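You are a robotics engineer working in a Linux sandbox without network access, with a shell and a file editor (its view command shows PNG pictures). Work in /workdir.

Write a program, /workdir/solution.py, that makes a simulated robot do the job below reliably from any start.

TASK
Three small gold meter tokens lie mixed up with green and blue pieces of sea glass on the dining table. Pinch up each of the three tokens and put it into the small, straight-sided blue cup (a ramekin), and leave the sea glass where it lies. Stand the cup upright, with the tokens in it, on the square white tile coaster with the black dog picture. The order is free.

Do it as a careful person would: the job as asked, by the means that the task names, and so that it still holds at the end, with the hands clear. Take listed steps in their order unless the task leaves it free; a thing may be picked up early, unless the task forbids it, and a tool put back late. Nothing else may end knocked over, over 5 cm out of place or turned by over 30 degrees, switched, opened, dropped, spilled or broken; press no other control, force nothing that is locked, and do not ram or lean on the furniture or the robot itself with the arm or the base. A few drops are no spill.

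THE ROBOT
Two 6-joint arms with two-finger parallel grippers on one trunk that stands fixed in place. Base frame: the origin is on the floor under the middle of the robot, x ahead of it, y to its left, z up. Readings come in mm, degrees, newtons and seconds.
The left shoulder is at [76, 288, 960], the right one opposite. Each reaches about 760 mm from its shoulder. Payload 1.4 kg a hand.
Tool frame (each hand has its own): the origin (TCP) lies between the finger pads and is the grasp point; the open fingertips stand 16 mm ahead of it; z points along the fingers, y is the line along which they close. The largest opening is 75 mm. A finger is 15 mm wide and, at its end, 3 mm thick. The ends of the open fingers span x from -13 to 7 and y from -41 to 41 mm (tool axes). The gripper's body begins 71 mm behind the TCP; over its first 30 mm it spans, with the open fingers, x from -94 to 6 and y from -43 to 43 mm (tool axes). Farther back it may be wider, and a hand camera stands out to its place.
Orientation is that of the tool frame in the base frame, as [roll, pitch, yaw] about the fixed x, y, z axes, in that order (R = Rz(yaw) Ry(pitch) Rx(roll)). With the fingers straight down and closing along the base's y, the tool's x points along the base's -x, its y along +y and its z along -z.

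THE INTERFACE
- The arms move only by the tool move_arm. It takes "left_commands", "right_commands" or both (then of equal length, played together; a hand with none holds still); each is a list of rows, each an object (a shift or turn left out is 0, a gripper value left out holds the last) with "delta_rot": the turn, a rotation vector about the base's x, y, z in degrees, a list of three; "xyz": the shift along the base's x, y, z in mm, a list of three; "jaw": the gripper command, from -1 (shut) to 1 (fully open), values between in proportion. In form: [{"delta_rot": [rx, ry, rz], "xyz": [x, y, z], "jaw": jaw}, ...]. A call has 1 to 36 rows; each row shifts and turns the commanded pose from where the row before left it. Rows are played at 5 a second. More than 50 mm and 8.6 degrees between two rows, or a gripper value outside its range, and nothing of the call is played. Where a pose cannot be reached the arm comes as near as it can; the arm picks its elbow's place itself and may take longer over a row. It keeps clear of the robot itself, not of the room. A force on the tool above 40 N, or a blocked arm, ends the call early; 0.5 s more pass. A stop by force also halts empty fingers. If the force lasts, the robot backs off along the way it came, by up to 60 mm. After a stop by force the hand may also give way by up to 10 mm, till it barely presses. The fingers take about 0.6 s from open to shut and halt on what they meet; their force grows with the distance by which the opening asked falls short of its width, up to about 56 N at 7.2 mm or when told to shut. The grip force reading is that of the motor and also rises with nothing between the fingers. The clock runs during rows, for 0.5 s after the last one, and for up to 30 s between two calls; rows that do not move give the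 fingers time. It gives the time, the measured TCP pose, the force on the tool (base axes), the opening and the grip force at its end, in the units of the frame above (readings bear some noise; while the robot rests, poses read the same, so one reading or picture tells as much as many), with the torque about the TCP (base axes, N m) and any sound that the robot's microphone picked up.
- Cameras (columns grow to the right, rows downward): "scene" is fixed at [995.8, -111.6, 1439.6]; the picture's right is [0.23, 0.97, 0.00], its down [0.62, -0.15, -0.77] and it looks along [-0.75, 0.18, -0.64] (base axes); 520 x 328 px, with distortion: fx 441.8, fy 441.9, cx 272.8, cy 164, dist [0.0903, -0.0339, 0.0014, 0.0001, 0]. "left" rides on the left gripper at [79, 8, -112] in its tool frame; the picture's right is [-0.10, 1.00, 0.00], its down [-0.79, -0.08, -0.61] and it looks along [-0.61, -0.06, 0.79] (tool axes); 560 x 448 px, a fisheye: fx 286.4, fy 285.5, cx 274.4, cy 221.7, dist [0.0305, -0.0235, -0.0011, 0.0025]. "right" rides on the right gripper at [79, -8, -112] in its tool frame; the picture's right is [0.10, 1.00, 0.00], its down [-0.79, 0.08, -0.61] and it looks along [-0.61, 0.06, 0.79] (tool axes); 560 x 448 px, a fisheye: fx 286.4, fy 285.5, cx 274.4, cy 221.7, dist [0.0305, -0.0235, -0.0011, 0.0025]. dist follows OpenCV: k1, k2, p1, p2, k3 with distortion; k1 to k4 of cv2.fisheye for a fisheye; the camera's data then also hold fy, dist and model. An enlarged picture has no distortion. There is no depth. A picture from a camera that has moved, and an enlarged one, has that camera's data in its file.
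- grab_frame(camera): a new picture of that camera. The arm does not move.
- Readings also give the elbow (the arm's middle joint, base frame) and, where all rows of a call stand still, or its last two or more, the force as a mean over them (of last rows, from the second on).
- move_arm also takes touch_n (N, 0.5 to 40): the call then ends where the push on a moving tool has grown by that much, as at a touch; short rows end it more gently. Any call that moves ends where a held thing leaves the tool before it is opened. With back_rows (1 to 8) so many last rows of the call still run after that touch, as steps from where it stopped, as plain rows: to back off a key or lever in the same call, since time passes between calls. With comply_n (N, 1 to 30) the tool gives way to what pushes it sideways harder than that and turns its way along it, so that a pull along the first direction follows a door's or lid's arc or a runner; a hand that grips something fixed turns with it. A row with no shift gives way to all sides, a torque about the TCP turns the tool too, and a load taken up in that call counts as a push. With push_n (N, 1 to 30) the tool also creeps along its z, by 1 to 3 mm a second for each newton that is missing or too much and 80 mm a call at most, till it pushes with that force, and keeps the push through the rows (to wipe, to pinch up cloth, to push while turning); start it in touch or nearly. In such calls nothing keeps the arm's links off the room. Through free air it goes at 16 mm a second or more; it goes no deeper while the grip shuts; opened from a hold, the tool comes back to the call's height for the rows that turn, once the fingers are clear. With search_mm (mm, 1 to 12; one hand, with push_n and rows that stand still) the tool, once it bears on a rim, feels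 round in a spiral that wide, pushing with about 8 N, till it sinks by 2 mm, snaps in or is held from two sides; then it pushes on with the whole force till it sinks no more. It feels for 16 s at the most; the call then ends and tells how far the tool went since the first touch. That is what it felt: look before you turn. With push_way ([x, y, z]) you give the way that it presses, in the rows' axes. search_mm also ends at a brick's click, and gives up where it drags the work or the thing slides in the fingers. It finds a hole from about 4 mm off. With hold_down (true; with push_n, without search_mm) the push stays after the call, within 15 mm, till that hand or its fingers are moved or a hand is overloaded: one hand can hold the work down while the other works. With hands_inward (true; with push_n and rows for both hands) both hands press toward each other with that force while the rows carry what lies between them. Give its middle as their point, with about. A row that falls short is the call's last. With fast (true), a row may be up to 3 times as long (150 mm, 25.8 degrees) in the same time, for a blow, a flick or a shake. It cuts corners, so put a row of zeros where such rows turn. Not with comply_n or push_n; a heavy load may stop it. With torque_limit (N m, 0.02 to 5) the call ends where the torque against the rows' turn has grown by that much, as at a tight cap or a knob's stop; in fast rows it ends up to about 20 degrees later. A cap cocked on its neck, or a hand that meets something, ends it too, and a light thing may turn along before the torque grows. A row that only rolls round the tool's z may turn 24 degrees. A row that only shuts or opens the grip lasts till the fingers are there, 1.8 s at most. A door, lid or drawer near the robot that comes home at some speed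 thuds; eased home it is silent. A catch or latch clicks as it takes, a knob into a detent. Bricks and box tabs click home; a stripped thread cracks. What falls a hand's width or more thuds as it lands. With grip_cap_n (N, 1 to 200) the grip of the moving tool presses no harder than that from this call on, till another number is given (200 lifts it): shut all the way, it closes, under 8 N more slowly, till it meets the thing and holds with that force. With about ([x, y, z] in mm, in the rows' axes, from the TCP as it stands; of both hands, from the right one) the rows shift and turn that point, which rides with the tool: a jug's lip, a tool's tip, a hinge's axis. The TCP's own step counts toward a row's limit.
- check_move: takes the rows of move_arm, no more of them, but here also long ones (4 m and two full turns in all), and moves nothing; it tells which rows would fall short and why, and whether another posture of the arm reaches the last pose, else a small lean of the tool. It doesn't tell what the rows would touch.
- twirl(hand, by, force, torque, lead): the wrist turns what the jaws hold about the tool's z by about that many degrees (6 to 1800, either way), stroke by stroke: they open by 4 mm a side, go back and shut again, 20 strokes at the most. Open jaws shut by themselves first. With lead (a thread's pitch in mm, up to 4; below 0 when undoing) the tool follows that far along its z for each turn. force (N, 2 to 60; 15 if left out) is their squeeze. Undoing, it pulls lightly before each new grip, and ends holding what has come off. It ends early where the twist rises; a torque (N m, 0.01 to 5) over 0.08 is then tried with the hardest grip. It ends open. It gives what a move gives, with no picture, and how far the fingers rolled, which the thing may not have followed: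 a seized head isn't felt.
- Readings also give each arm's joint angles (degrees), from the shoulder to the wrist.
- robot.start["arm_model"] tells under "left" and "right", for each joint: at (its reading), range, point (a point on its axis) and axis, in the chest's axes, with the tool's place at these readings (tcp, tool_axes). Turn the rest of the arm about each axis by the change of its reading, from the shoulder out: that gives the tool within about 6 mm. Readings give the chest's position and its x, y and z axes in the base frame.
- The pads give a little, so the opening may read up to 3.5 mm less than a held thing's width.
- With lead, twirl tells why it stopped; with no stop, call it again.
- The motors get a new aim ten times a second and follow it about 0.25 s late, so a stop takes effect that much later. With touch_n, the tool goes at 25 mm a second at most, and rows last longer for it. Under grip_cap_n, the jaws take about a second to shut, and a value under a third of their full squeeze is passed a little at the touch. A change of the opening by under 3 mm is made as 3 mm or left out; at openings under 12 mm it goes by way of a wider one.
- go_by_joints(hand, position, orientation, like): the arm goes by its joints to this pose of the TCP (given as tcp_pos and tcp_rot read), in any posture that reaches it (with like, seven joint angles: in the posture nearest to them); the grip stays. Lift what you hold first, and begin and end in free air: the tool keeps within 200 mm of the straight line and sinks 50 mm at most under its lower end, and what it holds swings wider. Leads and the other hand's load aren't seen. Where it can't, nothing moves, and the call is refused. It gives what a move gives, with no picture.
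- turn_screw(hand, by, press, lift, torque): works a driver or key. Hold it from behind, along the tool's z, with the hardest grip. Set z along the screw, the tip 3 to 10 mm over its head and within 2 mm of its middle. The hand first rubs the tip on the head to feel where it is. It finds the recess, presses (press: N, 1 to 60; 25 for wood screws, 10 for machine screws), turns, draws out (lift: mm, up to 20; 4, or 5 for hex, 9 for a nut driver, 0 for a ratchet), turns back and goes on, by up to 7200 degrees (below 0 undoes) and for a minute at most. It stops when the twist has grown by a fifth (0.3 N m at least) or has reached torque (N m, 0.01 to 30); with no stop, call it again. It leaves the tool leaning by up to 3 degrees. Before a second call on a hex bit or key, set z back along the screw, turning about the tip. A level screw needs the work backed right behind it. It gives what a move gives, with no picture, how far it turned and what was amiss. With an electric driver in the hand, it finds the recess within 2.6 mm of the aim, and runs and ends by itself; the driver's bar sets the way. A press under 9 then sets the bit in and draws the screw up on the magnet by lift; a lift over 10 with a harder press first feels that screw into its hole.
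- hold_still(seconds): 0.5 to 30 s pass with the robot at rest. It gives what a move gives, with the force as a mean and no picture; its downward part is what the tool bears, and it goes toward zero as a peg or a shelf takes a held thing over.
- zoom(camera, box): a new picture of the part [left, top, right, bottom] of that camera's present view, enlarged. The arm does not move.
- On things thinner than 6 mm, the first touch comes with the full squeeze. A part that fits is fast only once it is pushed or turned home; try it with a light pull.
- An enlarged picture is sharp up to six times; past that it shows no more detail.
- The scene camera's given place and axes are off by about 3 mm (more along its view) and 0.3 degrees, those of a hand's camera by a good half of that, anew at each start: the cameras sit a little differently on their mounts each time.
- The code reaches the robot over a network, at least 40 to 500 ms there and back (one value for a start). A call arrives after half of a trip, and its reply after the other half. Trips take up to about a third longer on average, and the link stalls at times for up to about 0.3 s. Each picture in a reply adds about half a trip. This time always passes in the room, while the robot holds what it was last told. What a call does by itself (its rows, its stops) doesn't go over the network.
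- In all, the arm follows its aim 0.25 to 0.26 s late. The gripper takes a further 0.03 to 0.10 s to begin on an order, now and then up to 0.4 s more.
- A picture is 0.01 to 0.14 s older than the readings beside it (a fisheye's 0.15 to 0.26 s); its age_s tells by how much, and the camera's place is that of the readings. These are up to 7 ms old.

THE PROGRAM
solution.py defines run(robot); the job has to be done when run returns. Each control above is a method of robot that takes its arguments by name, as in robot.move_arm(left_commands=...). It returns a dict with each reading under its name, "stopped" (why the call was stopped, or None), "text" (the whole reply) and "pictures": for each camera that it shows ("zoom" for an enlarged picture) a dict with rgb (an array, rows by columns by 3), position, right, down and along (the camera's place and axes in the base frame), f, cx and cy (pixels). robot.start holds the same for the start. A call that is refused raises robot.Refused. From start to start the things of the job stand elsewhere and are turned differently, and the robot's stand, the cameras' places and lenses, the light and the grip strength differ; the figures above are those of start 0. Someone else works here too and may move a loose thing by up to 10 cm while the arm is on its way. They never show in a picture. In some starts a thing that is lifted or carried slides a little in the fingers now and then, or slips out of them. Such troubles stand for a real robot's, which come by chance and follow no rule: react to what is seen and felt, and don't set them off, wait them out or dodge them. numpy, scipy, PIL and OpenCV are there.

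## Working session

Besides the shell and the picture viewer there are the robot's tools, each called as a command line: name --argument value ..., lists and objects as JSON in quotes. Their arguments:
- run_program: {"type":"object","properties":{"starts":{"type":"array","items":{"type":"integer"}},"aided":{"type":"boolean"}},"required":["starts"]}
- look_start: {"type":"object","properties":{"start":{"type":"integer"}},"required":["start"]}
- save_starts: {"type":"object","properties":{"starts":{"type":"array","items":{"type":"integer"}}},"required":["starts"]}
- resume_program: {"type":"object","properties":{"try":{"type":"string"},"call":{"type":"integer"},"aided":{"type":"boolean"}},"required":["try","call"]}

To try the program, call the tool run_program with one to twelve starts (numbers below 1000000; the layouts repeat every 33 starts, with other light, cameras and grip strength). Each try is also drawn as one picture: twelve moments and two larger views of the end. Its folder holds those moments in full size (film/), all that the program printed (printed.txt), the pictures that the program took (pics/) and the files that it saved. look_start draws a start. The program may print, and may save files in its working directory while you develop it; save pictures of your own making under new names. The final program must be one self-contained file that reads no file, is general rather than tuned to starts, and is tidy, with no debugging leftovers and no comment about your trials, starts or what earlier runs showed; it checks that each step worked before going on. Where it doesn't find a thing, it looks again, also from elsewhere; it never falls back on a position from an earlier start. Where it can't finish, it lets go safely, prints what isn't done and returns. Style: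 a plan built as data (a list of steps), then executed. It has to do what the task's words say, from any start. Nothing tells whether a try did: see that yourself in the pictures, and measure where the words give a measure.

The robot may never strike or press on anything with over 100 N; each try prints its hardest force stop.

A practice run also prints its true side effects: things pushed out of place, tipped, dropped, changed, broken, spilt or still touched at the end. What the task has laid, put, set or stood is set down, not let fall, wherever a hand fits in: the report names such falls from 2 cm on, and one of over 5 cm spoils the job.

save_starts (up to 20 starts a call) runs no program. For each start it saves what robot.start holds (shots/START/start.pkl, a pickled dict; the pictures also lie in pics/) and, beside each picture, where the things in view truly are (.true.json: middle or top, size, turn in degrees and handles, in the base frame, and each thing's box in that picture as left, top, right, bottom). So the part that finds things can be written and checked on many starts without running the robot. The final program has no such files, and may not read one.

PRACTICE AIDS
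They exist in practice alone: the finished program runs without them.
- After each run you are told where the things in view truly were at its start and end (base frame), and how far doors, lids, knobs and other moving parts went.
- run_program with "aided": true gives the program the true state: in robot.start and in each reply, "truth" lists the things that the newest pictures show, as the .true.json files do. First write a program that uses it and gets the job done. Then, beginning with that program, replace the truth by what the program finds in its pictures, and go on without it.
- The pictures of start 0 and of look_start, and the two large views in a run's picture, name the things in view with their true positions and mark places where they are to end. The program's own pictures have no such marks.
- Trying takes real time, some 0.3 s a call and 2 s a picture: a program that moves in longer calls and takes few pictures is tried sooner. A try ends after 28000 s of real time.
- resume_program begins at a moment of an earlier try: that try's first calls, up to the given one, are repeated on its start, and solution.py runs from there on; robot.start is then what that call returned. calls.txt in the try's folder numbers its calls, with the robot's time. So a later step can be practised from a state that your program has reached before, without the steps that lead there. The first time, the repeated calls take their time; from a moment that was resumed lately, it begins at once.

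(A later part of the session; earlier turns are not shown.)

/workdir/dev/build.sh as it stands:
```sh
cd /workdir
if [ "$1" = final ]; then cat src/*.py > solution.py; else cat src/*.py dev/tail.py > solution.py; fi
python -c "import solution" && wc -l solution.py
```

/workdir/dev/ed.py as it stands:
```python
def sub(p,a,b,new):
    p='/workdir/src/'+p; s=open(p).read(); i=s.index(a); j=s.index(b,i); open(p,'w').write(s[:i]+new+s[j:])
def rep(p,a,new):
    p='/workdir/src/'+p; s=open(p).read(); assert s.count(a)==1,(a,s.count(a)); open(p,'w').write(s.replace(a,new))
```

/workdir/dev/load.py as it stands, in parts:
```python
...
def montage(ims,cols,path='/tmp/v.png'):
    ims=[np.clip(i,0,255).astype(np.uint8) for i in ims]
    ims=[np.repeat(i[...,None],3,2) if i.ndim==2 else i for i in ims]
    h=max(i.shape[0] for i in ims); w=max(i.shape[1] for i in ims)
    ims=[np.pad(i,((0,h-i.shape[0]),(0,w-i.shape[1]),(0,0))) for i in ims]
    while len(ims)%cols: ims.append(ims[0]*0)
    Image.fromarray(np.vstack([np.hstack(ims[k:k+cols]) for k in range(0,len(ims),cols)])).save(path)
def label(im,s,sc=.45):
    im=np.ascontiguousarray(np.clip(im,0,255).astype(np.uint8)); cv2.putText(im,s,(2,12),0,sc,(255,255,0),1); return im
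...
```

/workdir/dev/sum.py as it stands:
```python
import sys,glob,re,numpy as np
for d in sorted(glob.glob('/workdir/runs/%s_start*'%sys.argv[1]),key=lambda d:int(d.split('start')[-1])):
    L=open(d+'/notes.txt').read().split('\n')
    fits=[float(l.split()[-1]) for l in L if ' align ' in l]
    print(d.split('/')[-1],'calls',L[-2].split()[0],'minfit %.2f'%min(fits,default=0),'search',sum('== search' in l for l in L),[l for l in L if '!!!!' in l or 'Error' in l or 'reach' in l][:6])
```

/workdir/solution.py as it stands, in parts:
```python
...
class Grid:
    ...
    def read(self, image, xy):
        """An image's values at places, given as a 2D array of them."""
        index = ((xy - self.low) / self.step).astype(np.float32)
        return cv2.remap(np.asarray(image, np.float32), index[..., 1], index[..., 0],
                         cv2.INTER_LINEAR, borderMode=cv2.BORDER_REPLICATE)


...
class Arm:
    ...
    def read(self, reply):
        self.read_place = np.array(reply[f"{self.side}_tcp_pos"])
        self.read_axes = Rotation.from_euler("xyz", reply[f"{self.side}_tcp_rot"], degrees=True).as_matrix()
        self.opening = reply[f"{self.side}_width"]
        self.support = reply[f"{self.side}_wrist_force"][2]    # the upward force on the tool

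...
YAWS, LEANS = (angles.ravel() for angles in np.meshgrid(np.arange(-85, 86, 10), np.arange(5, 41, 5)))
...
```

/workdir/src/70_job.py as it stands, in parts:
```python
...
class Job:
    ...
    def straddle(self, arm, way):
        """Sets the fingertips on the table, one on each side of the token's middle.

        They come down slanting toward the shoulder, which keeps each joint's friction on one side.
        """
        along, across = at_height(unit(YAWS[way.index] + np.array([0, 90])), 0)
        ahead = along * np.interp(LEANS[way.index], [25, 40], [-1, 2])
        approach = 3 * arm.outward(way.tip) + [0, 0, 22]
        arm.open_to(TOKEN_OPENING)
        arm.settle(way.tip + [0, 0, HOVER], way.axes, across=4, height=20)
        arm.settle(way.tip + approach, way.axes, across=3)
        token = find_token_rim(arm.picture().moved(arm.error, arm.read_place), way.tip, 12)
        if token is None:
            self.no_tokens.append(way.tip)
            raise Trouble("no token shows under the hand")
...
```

```bash
cd /workdir; sh dev/build.sh final; cmp solution.py dev/final_020.py; python dev/pin.py 021 | cut -c1-130; grep -B9 -A14 -m1 '!!!!' runs/021_start216/notes.txt | cut -c1-130; python - <<'E'
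exec(open('dev/load.py').read())
P=['226/pics/026_zoom','226/pics/058_zoom','216/pics/115_zoom','206/pics/096_zoom','206/pics/116_zoom','206/pics/137_zoom','206/pics/171_zoom','206/pics/224_zoom']
montage([label(cv2.resize(np.array(Image.open(f'runs/020_start{p}.png').convert('RGB')),(400,400))*1.3,p) for p in P],4)
E
```

```text
1150 solution.py
206  17 l y-35 l15.0 n7 z-2.8 land( 0.5 -0.5) lag( 2.6 -1.4) dith( 0.5  0.3) tip-tok(-1.7  0.3) SHUT( 0.5  0.2) w22.8 ok
206  57 l y-25 l15.0 n6 z-3.3 land( 0.2  0.3) lag( 2.3  0.6) dith( 0.3 -0.1) tip-tok(-4.0 -0.5)
206  73 l y-25 l15.0 n6 z-3.6 land( 0.5  0.5) lag( 2.9  0.1) dith( 0.4  0.3) tip-tok( 0.0  0.0) SHUT( 0.4 -0.1) w23.5 ok
206 115 r y-5 l15.0 n6 z-2.2 land( 0.5  0.5) lag( 3.4  1.2) dith( 0.1  1.6) tip-tok(-2.7  2.3) SHUT( 0.9  0.2) w23.0 ok
216  16 r y35 l10.0 n5 z 0.3 land( 0.5 -0.9) lag( 2.7  2.4) dith( 0.2  0.6) tip-tok(-0.9  0.4) SHUT( 0.3  0.1) w22.7 ok
216  56 l y-35 l15.0 n5 z 1.4 land( 0.2 -1.0) lag( 3.5  0.2) dith(-0.0  0.9) tip-tok( 0.9 -0.0) SHUT( 2.0 -0.1) w23.0 ok
216  93 l y-25 l15.0 n5 z 0.4 land(-0.1  0.2) lag( 2.5 -1.6) dith( 0.3  0.4) tip-tok( 1.4  0.6)
216 108 l y-25 l15.0 n5 z 0.1 land(-0.7  0.9) lag( 2.1 -1.4) dith( 0.3  0.8) tip-tok(-1.7  1.7) SHUT( 0.5  0.1) w23.8 ok
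226  16 r y35 l10.0 n5 z 1.2 land( 0.2  0.8) lag( 3.9 -0.3) dith( 0.1  0.4) tip-tok( 1.1  1.1)
226  30 r y35 l10.0 n5 z 1.2 land( 0.0  0.6) lag( 2.8  1.2) dith( 0.1  0.0) tip-tok(-0.3  2.3) SHUT( 0.4 -0.1) w23.8 ok
226  66 r y75 l10.0 n6 z-0.8 land( 0.8  0.1) lag( 2.8 -2.3) dith( 0.3  0.4) tip-tok(-1.3 -0.9) SHUT(-0.1 -0.5) w23.3 ok
226 109 l y-25 l25.0 n6 z-0.3 land( 0.8 -0.2) lag( 3.7  0.8) dith(-0.2 -0.9) tip-tok(-0.6 -1.7) SHUT( 1.4  0.2) w23.8 ok
146     tip [347.6, -74.3, 766.3] y35 l14.9 r-0.1 lag [1.5, 2.8, 3.2] F [-1.0, 0.0, 2.0] w 7.60 43.60 
146  > rise 797.00
147     tip [343.8, -77.6, 767.7] y35 l13.9 r-0.1 lag [-2.1, -0.3, 4.6] F [1.0, 1.0, -3.0] w 7.20 43.90 
148     tip [343.1, -77.2, 777.2] y35 l13.5 r-0.1 lag [-2.7, 0.2, 2.1] F [0.0, -1.0, -4.0] w 7.20 43.80 
149     tip [347.4, -73.8, 788.7] y35 l15.1 r-0.0 lag [-2.3, 0.1, 1.6] F [0.0, 1.0, -4.0] w 7.20 43.50 
150     tip [347.2, -74.4, 796.8] y35 l14.7 r-0.0 lag [-6.6, -3.0, -2.3] F [1.0, 0.0, -4.0] w 7.20 43.70 
150 == stand_cup right [401.0, -268.0, 758.0]
150  > carry [383.5, -231.3, 797.0] y15 l15.0 r-0.0
151     tip [387.5, -226.8, 803.1] y15 l15.8 r-0.2 lag [33.4, -154.8, -4.4] F [1.0, 1.0, 1.0] w 0.00 17.20 stopped in row 10 (righ
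151 !!!! the right arm was stopped in row 10 (right hand): the held thing left the tool; the commanded pose is now the measured on
151 == let_go
152     tip [387.4, -226.3, 803.0] y15 l15.8 r-0.1 lag [-0.1, 0.5, -0.1] F [-1.0, 0.0, -0.0] w 36.00 0.10 
152  > rise 818.00
153     tip [383.1, -227.2, 810.4] y15 l15.0 r-0.1 lag [-4.1, -0.4, 7.3] F [1.0, 1.0, -2.0] w 36.00 0.00 
154     tip [387.3, -225.9, 817.7] y15 l15.7 r-0.2 lag [-0.2, 0.9, 2.6] F [-0.0, 0.0, -2.0] w 36.00 0.10 
154 == survey
154  > travel [230.0, -400.0, 985.0] y-0 l10.0 r0.0
155     tip [229.9, -400.4, 981.2] y-0 l9.3 r-0.1 lag [-159.4, -174.3, 158.5] F [0.0, 0.0, -2.0] w 36.00 0.00 
160    find_coaster co[401.0, -266.0]@60
160    find_cup [399.0, -263.0, 750.0]
160    find_cup [403.0, -258.0, 758.0]
160    find_tokens ()
160 == let_go
```

View /tmp/v.png

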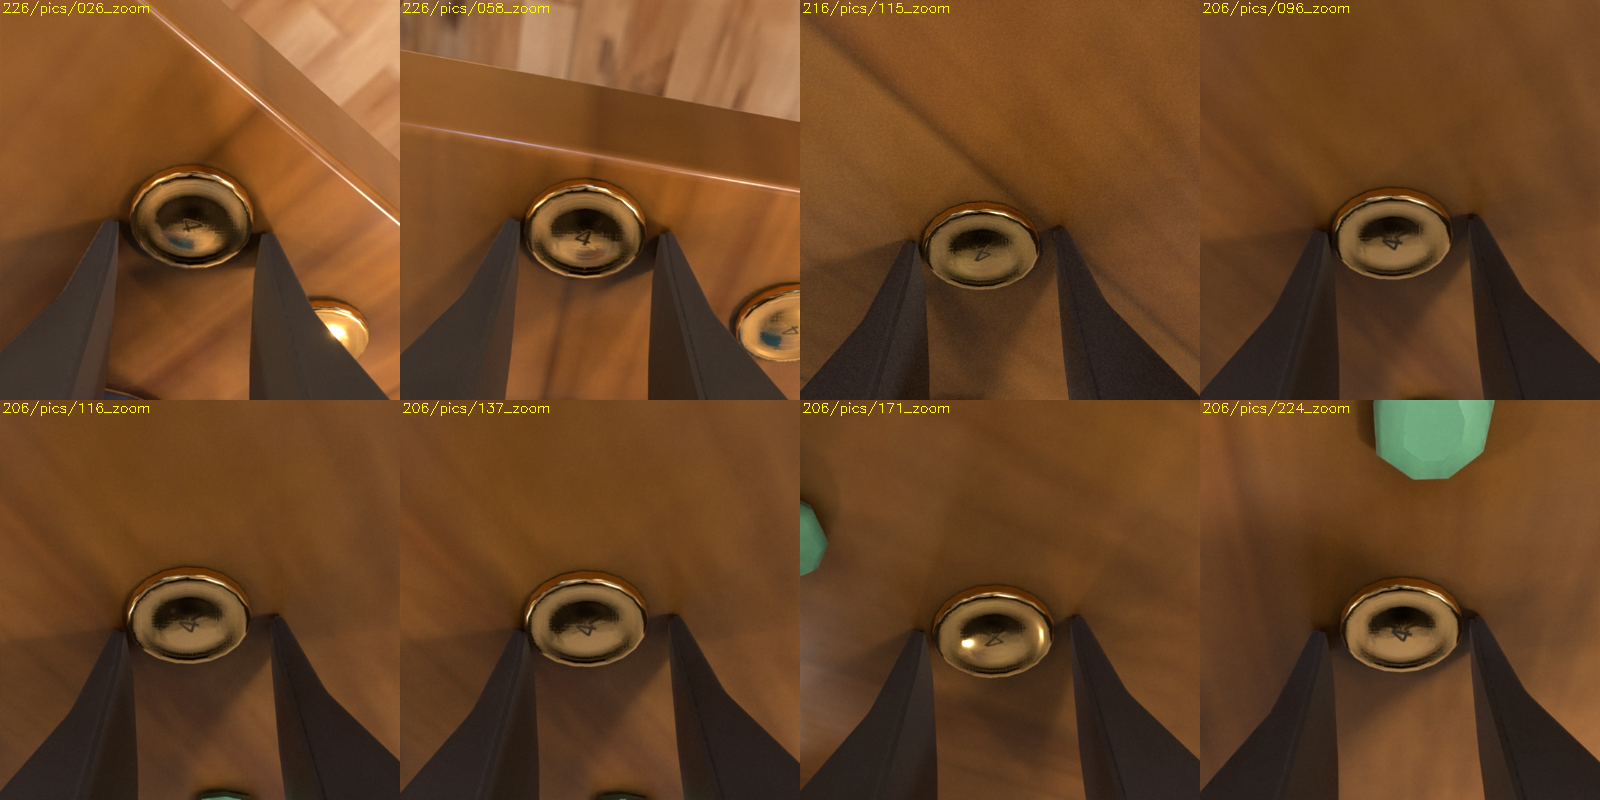

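```bash
cd /workdir; cat > /tmp/e.py <<'E'
exec(open('dev/ed.py').read())
rep('70_job.py','ahead = along * np.interp(LEANS[way.index], [25, 40], [-1, 2])','ahead = along * np.interp(LEANS[way.index], [15, 25, 40], [-3.5, -2.2, 2])')
rep('70_job.py','''        They come down slanting toward the shoulder, which keeps each joint's friction on one side.
''','''        The more upright the fingers are, the more of their width lies ahead of the tip, so the shorter it stays.
        They come down slanting toward the shoulder, which keeps each joint's friction on one side.
''')
E
python /tmp/e.py; sh dev/build.sh
```

```text
1199 solution.py
```

run_program --starts '[198,200,201,204,205,207,209,210,211,212,213,214]'

```text
start 198: the program ran to its end; ended at 243 s after 176 calls; force stops 0; side effects: none; picture: runs/022_start198/film.png
truly, at the start (base frame, mm): meter token middle [362.0, 0.0, 751.0], turned -75.0 degrees; ramekin middle [447.0, -27.0, 771.0], turned 63.0 degrees; meter token middle [402.0, 43.0, 751.0], turned 176.0 degrees; meter token middle [562.0, 199.0, 751.0], turned -146.0 degrees; tile coaster middle [399.0, -183.0, 754.0], turned -111.0 degrees; sea glass middle [399.0, 160.0, 754.0], turned 180.0 degrees; sea glass middle [541.0, 110.0, 754.0], turned 180.0 degrees; sea glass middle [571.0, -30.0, 754.0], turned 180.0 degrees
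truly, at the end (base frame, mm): meter token middle [391.0, -187.0, 768.0], turned -50.0 degrees; ramekin middle [395.0, -185.0, 779.0], turned 48.0 degrees; meter token middle [390.0, -188.0, 765.0], turned 165.0 degrees; meter token middle [394.0, -183.0, 771.0], turned 179.0 degrees; tile coaster middle [399.0, -183.0, 754.0], turned -111.0 degrees; sea glass middle [399.0, 160.0, 754.0], turned 180.0 degrees
truly, parts that move: back charger bay slides from 0 (shut) to 0 (open) mm: -0 at the start, -0 to -0 on the way, -0 at the end; front charger bay slides from 0 (shut) to 0 (open) mm: -0 at the start, -0 to -0 on the way, -0 at the end; lighter switch slides from 0 (shut) to 10 (open) mm: 0 at the start, 0 to 0 on the way, 0 at the end; remote control battery flap turns from 0 (shut) to 125 (open) degrees: -0 at the start, -0 to -0 on the way, -0 at the end; remote control channel up button slides from 0 (shut) to 2 (open) mm: -0 at the start, -0 to -0 on the way, -0 at the end
The tokens are in the cup, which stands on the coaster.

start 200: the program ran to its end; ended at 273 s after 224 calls; force stops 0; side effects: none; picture: runs/022_start200/film.png
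truly, at the start (base frame, mm): meter token middle [314.0, -62.0, 751.0], turned 127.0 degrees; ramekin middle [390.0, -47.0, 771.0], turned 119.0 degrees; meter token middle [320.0, -15.0, 751.0], turned 177.0 degrees; meter token middle [497.0, -16.0, 751.0], turned 94.0 degrees; tile coaster middle [371.0, -289.0, 754.0], turned 15.0 degrees; sea glass middle [349.0, 110.0, 754.0], turned 180.0 degrees; sea glass middle [491.0, 60.0, 754.0], turned 180.0 degrees; sea glass middle [521.0, -80.0, 754.0], turned 180.0 degrees; candle lid middle [700.0, -200.0, 852.0], turned 180.0 degrees; jar candle middle [700.0, -200.0, 800.0], turned 180.0 degrees
truly, at the end (base frame, mm): meter token middle [359.0, -292.0, 768.0], turned 119.0 degrees; ramekin middle [366.0, -291.0, 779.0], turned 95.0 degrees; meter token middle [364.0, -292.0, 771.0], turned -133.0 degrees; meter token middle [355.0, -292.0, 765.0], turned 73.0 degrees; tile coaster middle [371.0, -289.0, 754.0], turned 15.0 degrees; sea glass middle [349.0, 110.0, 754.0], turned 180.0 degrees; remote control battery flap middle [602.0, 450.0, 768.0], turned to -0.0 degrees (shut 0.0, open 125.0)
truly, parts that move: remote control battery flap turns from 0 (shut) to 125 (open) degrees: -0 at the start, -0 to -0 on the way, -0 at the end; back charger bay slides from 0 (shut) to 0 (open) mm: -0 at the start, -0 to -0 on the way, -0 at the end; front charger bay slides from 0 (shut) to 0 (open) mm: -0 at the start, -0 to -0 on the way, -0 at the end
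The tokens are in the cup, which stands on the coaster.

start 201: the program ran to its end; ended at 245 s after 199 calls; force stops 0; side effects: none; picture: runs/022_start201/film.png
truly, at the start (base frame, mm): meter token middle [371.0, 6.0, 751.0], turned -121.0 degrees; ramekin middle [478.0, -12.0, 771.0], turned -16.0 degrees; meter token middle [474.0, 160.0, 751.0], turned 119.0 degrees; meter token middle [521.0, 71.0, 751.0], turned 149.0 degrees; tile coaster middle [417.0, -173.0, 754.0], turned 61.0 degrees; sea glass middle [399.0, 160.0, 754.0], turned -180.0 degrees; sea glass middle [541.0, 111.0, 754.0], turned -180.0 degrees; sea glass middle [571.0, -30.0, 754.0], turned -180.0 degrees
truly, at the end (base frame, mm): meter token middle [417.0, -180.0, 765.0], turned -147.0 degrees; ramekin middle [420.0, -177.0, 779.0], turned -17.0 degrees; meter token middle [414.0, -174.0, 768.0], turned 107.0 degrees; meter token middle [415.0, -176.0, 771.0], turned 143.0 degrees; tile coaster middle [417.0, -173.0, 754.0], turned 61.0 degrees; sea glass middle [399.0, 160.0, 754.0], turned -180.0 degrees
truly, parts that move: back charger bay slides from 0 (shut) to 0 (open) mm: -0 at the start, -0 to -0 on the way, -0 at the end; front charger bay slides from 0 (shut) to 0 (open) mm: -0 at the start, -0 to -0 on the way, -0 at the end; remote control battery flap turns from 0 (shut) to 125 (open) degrees: -0 at the start, -0 to -0 on the way, -0 at the end; remote control channel down button slides from 0 (shut) to 2 (open) mm: -0 at the start, -0 to -0 on the way, -0 at the end; lighter switch slides from 0 (shut) to 10 (open) mm: 0 at the start, 0 to 0 on the way, 0 at the end; remote control channel up button slides from 0 (shut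) to 2 (open) mm: -0 at the start, -0 to -0 on the way, -0 at the end
The tokens are in the cup, which stands on the coaster.

start 204: the program ran to its end; ended at 212 s after 178 calls; force stops 0; side effects: none; picture: runs/022_start204/film.png
truly, at the start (base frame, mm): meter token middle [458.0, -184.0, 751.0], turned 49.0 degrees; ramekin middle [468.0, -37.0, 771.0], turned -43.0 degrees; meter token middle [423.0, -136.0, 751.0], turned 37.0 degrees; meter token middle [577.0, 155.0, 751.0], turned -16.0 degrees; tile coaster middle [443.0, -288.0, 754.0], turned 178.0 degrees; sea glass middle [449.0, 110.0, 754.0], turned 180.0 degrees; sea glass middle [591.0, 60.0, 754.0], turned 180.0 degrees; sea glass middle [621.0, -80.0, 754.0], turned 180.0 degrees
truly, at the end (base frame, mm): meter token middle [436.0, -285.0, 768.0], turned 38.0 degrees; ramekin middle [440.0, -286.0, 779.0], turned -67.0 degrees; meter token middle [433.0, -286.0, 765.0], turned 14.0 degrees; meter token middle [444.0, -286.0, 771.0], turned -58.0 degrees; tile coaster middle [443.0, -288.0, 754.0], turned 178.0 degrees; sea glass middle [449.0, 110.0, 754.0], turned 180.0 degrees
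truly, parts that move: back charger bay slides from 0 (shut) to 0 (open) mm: -0 at the start, -0 to -0 on the way, -0 at the end; front charger bay slides from 0 (shut) to 0 (open) mm: -0 at the start, -0 to -0 on the way, -0 at the end; remote control battery flap turns from 0 (shut) to 125 (open) degrees: -0 at the start, -0 to -0 on the way, -0 at the end; battery tester test button slides from 0 (shut) to 2 (open) mm: -0 at the start, -0 to -0 on the way, -0 at the end; lighter switch slides from 0 (shut) to 10 (open) mm: 0 at the start, 0 to 0 on the way, 0 at the end; remote control channel up button slides from 0 (shut) to 2 (open) mm: -0 at the start, -0 to -0 on the way, -0 at the end
The tokens are in the cup, which stands on the coaster.

start 205: the program ran to its end; ended at 236 s after 182 calls; force stops 0; side effects: none; picture: runs/022_start205/film.png
truly, at the start (base frame, mm): meter token middle [422.0, -117.0, 751.0], turned -10.0 degrees; ramekin middle [475.0, -29.0, 771.0], turned -140.0 degrees; meter token middle [372.0, 44.0, 751.0], turned -74.0 degrees; meter token middle [539.0, 112.0, 751.0], turned -35.0 degrees; tile coaster middle [462.0, -202.0, 754.0], turned -172.0 degrees; sea glass middle [399.0, 210.0, 754.0], turned 180.0 degrees; sea glass middle [541.0, 160.0, 754.0], turned 180.0 degrees; sea glass middle [571.0, 20.0, 754.0], turned 180.0 degrees
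truly, at the end (base frame, mm): meter token middle [457.0, -208.0, 765.0], turned -19.0 degrees; ramekin middle [463.0, -205.0, 779.0], turned -148.0 degrees; meter token middle [463.0, -207.0, 768.0], turned -81.0 degrees; meter token middle [463.0, -205.0, 771.0], turned -43.0 degrees; tile coaster middle [462.0, -202.0, 754.0], turned -172.0 degrees; sea glass middle [399.0, 210.0, 754.0], turned 180.0 degrees
truly, parts that move: back charger bay slides from 0 (shut) to 0 (open) mm: -0 at the start, -0 to -0 on the way, -0 at the end; front charger bay slides from 0 (shut) to 0 (open) mm: -0 at the start, -0 to -0 on the way, -0 at the end; lighter switch slides from 0 (shut) to 10 (open) mm: 0 at the start, 0 to 0 on the way, 0 at the end
The tokens are in the cup, which stands on the coaster.

start 207: the program ran to its end; ended at 234 s after 200 calls; force stops 0; side effects: none; picture: runs/022_start207/film.png
truly, at the start (base frame, mm): meter token middle [330.0, 14.0, 751.0], turned 77.0 degrees; ramekin middle [421.0, -85.0, 771.0], turned -21.0 degrees; meter token middle [333.0, 69.0, 751.0], turned -180.0 degrees; meter token middle [466.0, 165.0, 751.0], turned -75.0 degrees; tile coaster middle [373.0, -267.0, 754.0], turned 133.0 degrees; sea glass middle [349.0, 160.0, 754.0], turned 180.0 degrees; sea glass middle [491.0, 110.0, 754.0], turned 180.0 degrees; sea glass middle [521.0, -30.0, 754.0], turned 180.0 degrees; back charger bay middle [688.0, 225.0, 786.0], slid to -0.0 (shut 0.0, open 0.0); candle lid middle [700.0, -150.0, 852.0], turned 180.0 degrees; battery charger middle [680.0, 242.0, 765.0], turned -180.0 degrees; front charger bay middle [688.0, 267.0, 786.0], slid to -0.0 (shut 0.0, open 0.0)
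truly, at the end (base frame, mm): meter token middle [359.0, -273.0, 765.0], turned 44.0 degrees; ramekin middle [372.0, -268.0, 779.0], turned -47.0 degrees; meter token middle [360.0, -272.0, 768.0], turned 135.0 degrees; meter token middle [376.0, -260.0, 769.0], turned -116.0 degrees; tile coaster middle [373.0, -267.0, 754.0], turned 133.0 degrees; sea glass middle [349.0, 160.0, 754.0], turned 180.0 degrees
truly, parts that move: back charger bay slides from 0 (shut) to 0 (open) mm: -0 at the start, -0 to -0 on the way, -0 at the end; front charger bay slides from 0 (shut) to 0 (open) mm: -0 at the start, -0 to -0 on the way, -0 at the end; remote control battery flap turns from 0 (shut) to 125 (open) degrees: -0 at the start, -0 to -0 on the way, -0 at the end; remote control channel up button slides from 0 (shut) to 2 (open) mm: -0 at the start, -0 to -0 on the way, -0 at the end; lighter switch slides from 0 (shut) to 10 (open) mm: 0 at the start, 0 to 0 on the way, 0 at the end
The tokens are in the cup, which stands on the coaster.

start 209: the program ran to its end; ended at 316 s after 246 calls; force stops 0; side effects: none; picture: runs/022_start209/film.png
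truly, at the start (base frame, mm): meter token middle [506.0, 14.0, 751.0], turned 89.0 degrees; ramekin middle [559.0, 88.0, 771.0], turned -85.0 degrees; meter token middle [558.0, 159.0, 751.0], turned 34.0 degrees; meter token middle [540.0, 211.0, 751.0], turned -77.0 degrees; tile coaster middle [536.0, -207.0, 754.0], turned 45.0 degrees; sea glass middle [499.0, 160.0, 754.0], turned 180.0 degrees; sea glass middle [641.0, 110.0, 754.0], turned 180.0 degrees
truly, at the end (base frame, mm): meter token middle [541.0, -209.0, 768.0], turned 80.0 degrees; ramekin middle [541.0, -211.0, 779.0], turned -84.0 degrees; meter token middle [538.0, -210.0, 771.0], turned 83.0 degrees; meter token middle [538.0, -212.0, 765.0], turned -89.0 degrees; tile coaster middle [536.0, -207.0, 754.0], turned 45.0 degrees; sea glass middle [499.0, 160.0, 754.0], turned 180.0 degrees
truly, parts that move: remote control battery flap turns from 0 (shut) to 125 (open) degrees: -0 at the start, -0 to -0 on the way, -0 at the end; lighter switch slides from 0 (shut) to 10 (open) mm: 0 at the start, 0 to 0 on the way, 0 at the end; remote control channel up button slides from 0 (shut) to 2 (open) mm: -0 at the start, -0 to -0 on the way, -0 at the end; remote control channel down button slides from 0 (shut) to 2 (open) mm: -0 at the start, -0 to -0 on the way, -0 at the end; remote control power button slides from 0 (shut) to 2 (open) mm: -0 at the start, -0 to -0 on the way, -0 at the end; back charger bay slides from 0 (shut) to 0 (open) mm: -0 at the start, -0 to -0 on the way, -0 at the end; front charger bay slides from 0 (shut) to 0 (open) mm: -0 at the start, -0 to -0 on the way, -0 at the end
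Looking and planning anew: the left arm was stopped in row 3 (left hand): the held thing left the tool; the commanded pose is now the measured one.
Not done, or not seen to be done: 1 token(s) are lost from sight, and may have slipped into the cup.

start 210: the program ran to its end; ended at 239 s after 209 calls; force stops 0; side effects: none; picture: runs/022_start210/film.png
truly, at the start (base frame, mm): meter token middle [371.0, -7.0, 751.0], turned 155.0 degrees; ramekin middle [480.0, -40.0, 771.0], turned -180.0 degrees; meter token middle [491.0, 32.0, 751.0], turned -101.0 degrees; meter token middle [449.0, 122.0, 751.0], turned -102.0 degrees; tile coaster middle [445.0, -176.0, 754.0], turned -109.0 degrees; sea glass middle [399.0, 110.0, 754.0], turned -180.0 degrees; sea glass middle [541.0, 61.0, 754.0], turned -180.0 degrees; sea glass middle [571.0, -80.0, 754.0], turned -180.0 degrees
truly, at the end (base frame, mm): meter token middle [438.0, -182.0, 765.0], turned 144.0 degrees; ramekin middle [445.0, -175.0, 779.0], turned 170.0 degrees; meter token middle [446.0, -182.0, 771.0], turned -69.0 degrees; meter token middle [449.0, -178.0, 768.0], turned -116.0 degrees; tile coaster middle [445.0, -176.0, 754.0], turned -109.0 degrees; sea glass middle [399.0, 110.0, 754.0], turned -180.0 degrees
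truly, parts that move: back charger bay slides from 0 (shut) to 0 (open) mm: -0 at the start, -0 to -0 on the way, -0 at the end; front charger bay slides from 0 (shut) to 0 (open) mm: -0 at the start, -0 to -0 on the way, -0 at the end; remote control battery flap turns from 0 (shut) to 125 (open) degrees: -0 at the start, -0 to -0 on the way, -0 at the end; lighter switch slides from 0 (shut) to 10 (open) mm: 0 at the start, 0 to 0 on the way, 0 at the end; remote control channel up button slides from 0 (shut) to 2 (open) mm: -0 at the start, -0 to -0 on the way, -0 at the end
The tokens are in the cup, which stands on the coaster.

start 211: the program ran to its end; ended at 212 s after 155 calls; force stops 0; side effects: none; picture: runs/022_start211/film.png
truly, at the start (base frame, mm): meter token middle [415.0, 0.0, 751.0], turned -79.0 degrees; ramekin middle [518.0, -125.0, 771.0], turned 70.0 degrees; meter token middle [424.0, 56.0, 751.0], turned -118.0 degrees; meter token middle [435.0, -48.0, 751.0], turned 38.0 degrees; tile coaster middle [489.0, -293.0, 754.0], turned -43.0 degrees; sea glass middle [449.0, 110.0, 754.0], turned -180.0 degrees; sea glass middle [621.0, -80.0, 754.0], turned -180.0 degrees; sea glass middle [591.0, 61.0, 754.0], turned -180.0 degrees
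truly, at the end (base frame, mm): meter token middle [478.0, -296.0, 768.0], turned -102.0 degrees; ramekin middle [487.0, -295.0, 779.0], turned 49.0 degrees; meter token middle [482.0, -295.0, 771.0], turned -159.0 degrees; meter token middle [476.0, -298.0, 765.0], turned 5.0 degrees; tile coaster middle [489.0, -293.0, 754.0], turned -43.0 degrees; sea glass middle [449.0, 110.0, 754.0], turned -180.0 degrees
truly, parts that move: back charger bay slides from 0 (shut) to 0 (open) mm: -0 at the start, -0 to -0 on the way, -0 at the end
The tokens are in the cup, which stands on the coaster.

start 212: the program ran to its end; ended at 303 s after 204 calls; force stops 0; side effects: none; picture: runs/022_start212/film.png
truly, at the start (base frame, mm): meter token middle [422.0, -18.0, 751.0], turned 14.0 degrees; ramekin middle [515.0, 1.0, 771.0], turned 1.0 degrees; meter token middle [510.0, 195.0, 751.0], turned -1.0 degrees; meter token middle [503.0, 159.0, 751.0], turned -175.0 degrees; tile coaster middle [497.0, -211.0, 754.0], turned -52.0 degrees; sea glass middle [449.0, 160.0, 754.0], turned 180.0 degrees; sea glass middle [591.0, 110.0, 754.0], turned 180.0 degrees; sea glass middle [621.0, -30.0, 754.0], turned 180.0 degrees
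truly, at the end (base frame, mm): meter token middle [503.0, -213.0, 765.0], turned 9.0 degrees; ramekin middle [502.0, -213.0, 779.0], turned -1.0 degrees; meter token middle [501.0, -209.0, 771.0], turned -26.0 degrees; meter token middle [504.0, -214.0, 768.0], turned -149.0 degrees; tile coaster middle [497.0, -211.0, 754.0], turned -52.0 degrees; sea glass middle [449.0, 160.0, 754.0], turned 180.0 degrees
truly, parts that move: back charger bay slides from 0 (shut) to 0 (open) mm: -0 at the start, -0 to -0 on the way, -0 at the end; front charger bay slides from 0 (shut) to 0 (open) mm: -0 at the start, -0 to -0 on the way, -0 at the end; remote control battery flap turns from 0 (shut) to 125 (open) degrees: -0 at the start, -0 to -0 on the way, -0 at the end; lighter switch slides from 0 (shut) to 10 (open) mm: 0 at the start, 0 to 0 on the way, 0 at the end; remote control channel up button slides from 0 (shut) to 2 (open) mm: -0 at the start, -0 to -0 on the way, -0 at the end
Looking and planning anew: the right arm was stopped in row 7 (right hand): the held thing left the tool; the commanded pose is now the measured one.
The tokens are in the cup, which stands on the coaster.

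start 213: the program ran to its end; ended at 199 s after 163 calls; force stops 0; side effects: none; picture: runs/022_start213/film.png
truly, at the start (base frame, mm): meter token middle [441.0, 36.0, 751.0], turned 46.0 degrees; ramekin middle [550.0, 44.0, 771.0], turned 85.0 degrees; meter token middle [432.0, 81.0, 751.0], turned -16.0 degrees; meter token middle [443.0, 272.0, 751.0], turned 144.0 degrees; tile coaster middle [512.0, -96.0, 754.0], turned -79.0 degrees; sea glass middle [449.0, 210.0, 754.0], turned -180.0 degrees; sea glass middle [591.0, 161.0, 754.0], turned -180.0 degrees; sea glass middle [621.0, 20.0, 754.0], turned -180.0 degrees
truly, at the end (base frame, mm): meter token middle [521.0, -99.0, 765.0], turned 50.0 degrees; ramekin middle [516.0, -99.0, 779.0], turned 87.0 degrees; meter token middle [521.0, -98.0, 768.0], turned -26.0 degrees; meter token middle [519.0, -101.0, 771.0], turned 121.0 degrees; tile coaster middle [512.0, -96.0, 754.0], turned -80.0 degrees; sea glass middle [449.0, 210.0, 754.0], turned -180.0 degrees
truly, parts that move: back charger bay slides from 0 (shut) to 0 (open) mm: -0 at the start, -0 to -0 on the way, -0 at the end; front charger bay slides from 0 (shut) to 0 (open) mm: -0 at the start, -0 to -0 on the way, -0 at the end; lighter switch slides from 0 (shut) to 10 (open) mm: 0 at the start, 0 to 0 on the way, 0 at the end; remote control battery flap turns from 0 (shut) to 125 (open) degrees: -0 at the start, -0 to -0 on the way, -0 at the end; remote control channel up button slides from 0 (shut) to 2 (open) mm: -0 at the start, -0 to -0 on the way, -0 at the end
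The tokens are in the cup, which stands on the coaster.

start 214: the program ran to its end; ended at 287 s after 219 calls; force stops 0; side effects: none; picture: runs/022_start214/film.png
truly, at the start (base frame, mm): meter token middle [455.0, 95.0, 751.0], turned 61.0 degrees; ramekin middle [506.0, 19.0, 771.0], turned 0.0 degrees; meter token middle [420.0, -13.0, 751.0], turned -61.0 degrees; meter token middle [538.0, 88.0, 751.0], turned 7.0 degrees; tile coaster middle [450.0, -138.0, 754.0], turned -116.0 degrees; sea glass middle [449.0, 160.0, 754.0], turned 180.0 degrees; sea glass middle [621.0, -30.0, 754.0], turned 180.0 degrees; sea glass middle [591.0, 110.0, 754.0], turned 180.0 degrees
truly, at the end (base frame, mm): ramekin middle [447.0, -143.0, 779.0], turned 8.0 degrees; meter token middle [445.0, -140.0, 768.0], turned -46.0 degrees; meter token middle [453.0, -145.0, 771.0], turned 75.0 degrees; tile coaster middle [450.0, -138.0, 754.0], turned -116.0 degrees; sea glass middle [449.0, 160.0, 754.0], turned 180.0 degrees
truly, parts that move: back charger bay slides from 0 (shut) to 0 (open) mm: -0 at the start, -0 to -0 on the way, -0 at the end; front charger bay slides from 0 (shut) to 0 (open) mm: -0 at the start, -0 to -0 on the way, -0 at the end; lighter switch slides from 0 (shut) to 10 (open) mm: 0 at the start, 0 to 0 on the way, 0 at the end; remote control battery flap turns from 0 (shut) to 125 (open) degrees: -0 at the start, -0 to -0 on the way, -0 at the end
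The tokens are in the cup, which stands on the coaster.
```

```bash
cd /workdir && ls && cat dev/build.sh && python dev/sum.py 022 2>&1 | tail -40; python dev/pin.py 022 2>&1 | tail -50
```

```text
dev
pics
runs
shots
solution.py
src
start0
cd /workdir
if [ "$1" = final ]; then cat src/*.py > solution.py; else cat src/*.py dev/tail.py > solution.py; fi
python -c "import solution" && wc -l solution.py
022_start198 calls 176 minfit 0.39 search 1 []
022_start200 calls 224 minfit 0.34 search 0 []
022_start201 calls 199 minfit 0.37 search 0 []
022_start204 calls 178 minfit 0.35 search 0 []
022_start205 calls 182 minfit 0.35 search 0 []
022_start207 calls 200 minfit 0.41 search 0 []
022_start209 calls 246 minfit 0.35 search 6 ['136 !!!! the left arm was stopped in row 3 (left hand): the held thing left the tool; the commanded pose is now the measured one']
022_start210 calls 209 minfit 0.08 search 0 []
022_start211 calls 155 minfit 0.29 search 0 []
022_start212 calls 204 minfit 0.36 search 0 ['156 !!!! the right arm was stopped in row 7 (right hand): the held thing left the tool; the commanded pose is now the measured one']
022_start213 calls 163 minfit 0.29 search 0 []
022_start214 calls 219 minfit 0.34 search 0 []
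200  91 r y15 l20.0 n6 z-3.9 land(-0.6 -0.2) lag( 2.4 -0.0) dith( 1.0  1.3) tip-tok(-7.0  0.8)
200 106 r y15 l20.0 n7 z-4.4 land( 0.2  0.1) lag( 2.2  1.3) dith( 0.6  0.5) tip-tok(-2.3  1.1) SHUT( 0.8 -0.0) w23.0 ok
200 143 r y-25 l20.0 n6 z-3.2 land(-0.2 -0.3) lag( 1.8  2.8) dith( 0.5  0.9) tip-tok(-5.4 -0.3)
200 159 r y-25 l20.0 n7 z-3.4 land( 0.6  0.4) lag(-0.4  4.1) dith( 1.0  1.8) tip-tok(-3.0  3.0) SHUT(-0.1 -0.7) w22.9 ok
201  17 r y45 l15.0 n5 z 1.4 land(-0.7  0.7) lag( 1.7 -2.5) dith( 0.1 -0.1) tip-tok(-3.4  0.6) SHUT( 0.4 -0.0) w22.9 ok
201  61 l y-25 l15.0 n6 z-2.9 land( 0.0  0.2) lag( 3.8 -0.4) dith( 0.1  1.0) tip-tok(-7.3  1.5)
201  77 l y-25 l15.0 n6 z-2.6 land( 0.8  0.2) lag( 3.9 -0.3) dith( 0.3  0.4) tip-tok(-1.9  1.3) SHUT( 0.3 -0.1) w22.9 ok
201 114 l y-25 l20.0 n6 z-3.1 land( 0.6  0.3) lag( 2.4 -1.2) dith(-0.1  0.6) tip-tok(-6.4  1.1)
201 130 l y-25 l20.0 n6 z-3.2 land( 0.3  0.1) lag( 2.4 -0.1) dith( 0.3  1.0) tip-tok(-2.8  1.7) SHUT( 1.1 -0.0) w22.9 ok
204  17 r y25 l10.0 n5 z 0.1 land(-1.2  0.2) lag( 2.8 -1.0) dith( 0.1 -0.2) tip-tok(-3.4 -0.1) SHUT( 0.4  0.1) w23.5 ok
204  52 r y15 l10.0 n6 z-1.2 land(-0.2  0.1) lag( 1.9  1.4) dith( 0.3  0.0) tip-tok(-3.0  0.5) SHUT( 0.0  0.1) w22.7 ok
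204  94 l y-15 l25.0 n3 z 1.5 land( 0.0 -0.1) lag( 1.1  1.0) dith(-0.2  0.3) tip-tok(-6.5 -0.7)
204 106 l y-15 l25.0 n5 z 1.4 land(-0.5  0.2) lag( 3.0  0.8) dith( 2.2  0.1) tip-tok( 0.2 -0.8) SHUT( 0.7  0.4) w22.7 ok
205  18 r y35 l15.0 n6 z-0.9 land( 0.2 -0.1) lag( 2.6  0.5) dith( 0.2 -0.6) tip-tok(-1.6 -0.1) SHUT( 0.5  0.2) w23.6 ok
205  55 r y45 l15.0 n6 z-1.4 land( 0.7  0.3) lag( 3.3 -1.1) dith( 0.6  0.1) tip-tok(-3.3 -0.2) SHUT( 0.6 -0.1) w22.8 ok
205  96 l y-25 l20.0 n6 z 0.7 land(-0.1  0.0) lag( 2.5  0.8) dith( 0.2 -0.7) tip-tok(-0.7 -0.9)
205 114 l y-25 l20.0 n5 z 1.0 land(-2.3 -1.1) lag( 1.5 -0.8) dith( 1.4 -0.2) tip-tok(-3.0 -1.8) SHUT( 1.3  0.2) w22.8 ok
207  19 r y45 l10.0 n5 z-1.6 land(-1.6 -0.1) lag( 2.2  0.8) dith( 0.1  0.7) tip-tok(-7.2 -0.1)
207  33 r y45 l10.0 n6 z-1.9 land( 1.0  0.0) lag( 2.8 -1.3) dith( 0.1  0.5) tip-tok(-2.6 -0.2) SHUT( 0.6  0.3) w23.0 ok
207  70 r y55 l10.0 n6 z-3.0 land(-0.0  0.4) lag( 1.4 -2.9) dith( 0.2  0.8) tip-tok(-7.4  0.6)
207  88 r y55 l10.0 n7 z-2.8 land( 1.8 -0.3) lag( 3.1 -1.8) dith(-0.0  1.6) tip-tok(-1.3  0.9) SHUT( 0.4 -0.1) w23.6 ok
207 133 l y-25 l15.0 n6 z-0.3 land(-0.4  0.6) lag( 1.5  1.3) dith(-0.1 -0.4) tip-tok(-2.6 -1.4) SHUT( 0.6  0.3) w23.6 ok
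209  18 l y-15 l15.0 n7 z-4.8 land(-0.6 -0.1) lag( 2.4  1.7) dith( 0.1 -1.8) tip-tok(-9.3 -2.0)
209  35 l y-15 l15.0 n6 z-4.6 land(-3.0 -0.2) lag( 1.2  0.7) dith(-0.1 -1.3) tip-tok(-6.4 -1.4)
209  51 l y-15 l15.0 n7 z-4.4 land( 0.7 -0.5) lag( 2.4 -0.2) dith( 0.1 -1.3) tip-tok(-2.8 -1.1) SHUT( 0.4 -0.4) w22.8 ok
209  93 l y-25 l20.0 n10 z-4.3 land( 4.2 -0.7) lag( 3.4 -0.2) dith( 1.2  1.1) tip-tok(-0.7 -0.3)
209 113 l y-25 l20.0 n6 z-4.2 land( 1.6 -0.4) lag( 3.8 -1.0) dith(-0.0  1.0) tip-tok(-1.5 -0.4) SHUT( 2.7 -0.8) w22.8 ok
209 175 l y-85 l25.0 n6 z-3.1 land( 1.1  1.8) lag(-0.3  3.3) dith( 0.3 -0.3) tip-tok(-2.2  1.2) SHUT( 0.1  0.3) w22.8 ok
210  17 r y35 l10.0 n6 z-0.2 land( 0.3  0.2) lag( 2.4 -0.1) dith( 0.2 -0.6) tip-tok(-1.1  0.2)
210  34 r y35 l10.0 n5 z-0.1 land(-0.6  0.8) lag( 3.1  1.0) dith( 0.4 -0.5) tip-tok(-3.8  0.2) SHUT( 0.6 -0.4) w23.4 ok
210  75 l y-25 l15.0 n4 z 5.0 land(-1.9 -0.6) lag( 0.9  1.9) dith( 0.2 -0.8) tip-tok( 1.5 -2.1)
210  88 l y-25 l15.0 n4 z 5.3 land(-1.3  0.9) lag(-0.2  0.5) dith( 0.5 -0.9) tip-tok(-4.4 -2.4) SHUT( 0.8  0.2) w22.9 ok
210 123 l y-85 l30.0 n5 z-0.4 land(-0.9  0.2) lag( 0.3  3.6) dith( 1.8  1.9) tip-tok(-3.3  2.1)
210 139 l y-85 l30.0 n6 z-1.1 land( 0.7  0.3) lag(-0.2  5.4) dith(-0.1 -1.7) tip-tok(-2.5  0.2) SHUT( 4.1  3.7) w23.7 ok
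211  17 r y35 l10.0 n5 z 0.2 land(-0.1 -0.0) lag( 3.3  1.6) dith( 0.3  1.1) tip-tok(-3.4  0.9) SHUT( 0.5 -0.1) w22.9 ok
211  54 r y25 l10.0 n5 z-0.1 land( 0.4 -0.1) lag( 3.3 -1.5) dith( 0.7  1.7) tip-tok(-2.1  0.7) SHUT( 0.3  0.1) w22.9 ok
211  88 r y45 l15.0 n6 z-0.8 land(-0.4  0.4) lag( 3.2  0.4) dith( 0.5  1.8) tip-tok(-4.9  1.4) SHUT( 3.8 -0.4) w23.8 ok
212  18 r y35 l15.0 n5 z 1.3 land(-0.6 -0.5) lag( 2.6  0.0) dith( 0.6 -0.4) tip-tok(-1.6  0.3) SHUT( 0.4  0.8) w23.8 ok
212  59 l y-55 l15.0 n6 z 0.9 land( 0.9 -0.4) lag( 3.1  0.6) dith( 0.2  1.0) tip-tok(-0.4 -0.1)
212  75 l y-55 l15.0 n5 z 1.0 land(-1.1 -0.7) lag( 1.2  0.5) dith( 0.7  1.1) tip-tok(-4.3  1.2) SHUT( 0.7  0.3) w22.8 ok
212 111 l y-15 l15.0 n6 z-0.4 land(-0.2  0.6) lag( 3.2  0.8) dith( 0.3 -0.7) tip-tok(-2.2 -1.3) SHUT( 0.3  0.4) w23.8 ok
213  17 l y-35 l15.0 n6 z-0.9 land(-0.1 -0.8) lag( 2.8 -1.1) dith( 0.4  0.1) tip-tok(-4.7 -0.8) SHUT( 0.2 -0.1) w22.7 ok
213  53 l y-25 l15.0 n6 z-2.8 land( 0.3  0.1) lag( 1.3 -0.9) dith( 0.4  0.2) tip-tok(-4.9  0.3) SHUT( 0.4 -0.2) w23.0 ok
213  89 l y-5 l15.0 n6 z-2.1 land(-1.1  0.1) lag( 2.5 -1.0) dith( 0.1 -1.0) tip-tok(-5.5 -0.5) SHUT( 0.3  0.7) w22.7 ok
214  17 l y-45 l15.0 n6 z-3.7 land( 1.0 -1.0) lag( 2.3  1.1) dith( 0.6  0.7) tip-tok(-5.7 -1.4)
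214  33 l y-45 l15.0 n7 z-4.0 land( 0.7  0.3) lag( 3.7 -0.4) dith( 0.1  0.6) tip-tok(-2.0  0.8) SHUT( 0.8  0.1) w22.7 ok
214  71 l y-45 l15.0 n7 z-4.7 land( 1.2 -0.8) lag( 4.2  1.3) dith( 0.2 -0.1) tip-tok(-6.6 -0.2)
214  88 l y-45 l15.0 n7 z-4.7 land(-0.1 -0.0) lag( 4.0  0.5) dith( 0.1 -0.2) tip-tok(-3.9 -0.6) SHUT( 0.6 -0.0) w23.7 ok
214 127 l y-85 l30.0 n7 z-2.8 land( 0.7  0.7) lag( 2.8  3.1) dith( 0.9  2.3) tip-tok(-4.4  3.7)
214 144 l y-85 l30.0 n6 z-2.7 land( 0.8  0.2) lag( 3.2  3.7) dith( 0.2  1.2) tip-tok(-1.8  2.2) SHUT( 0.0  0.5) w22.7 ok
```

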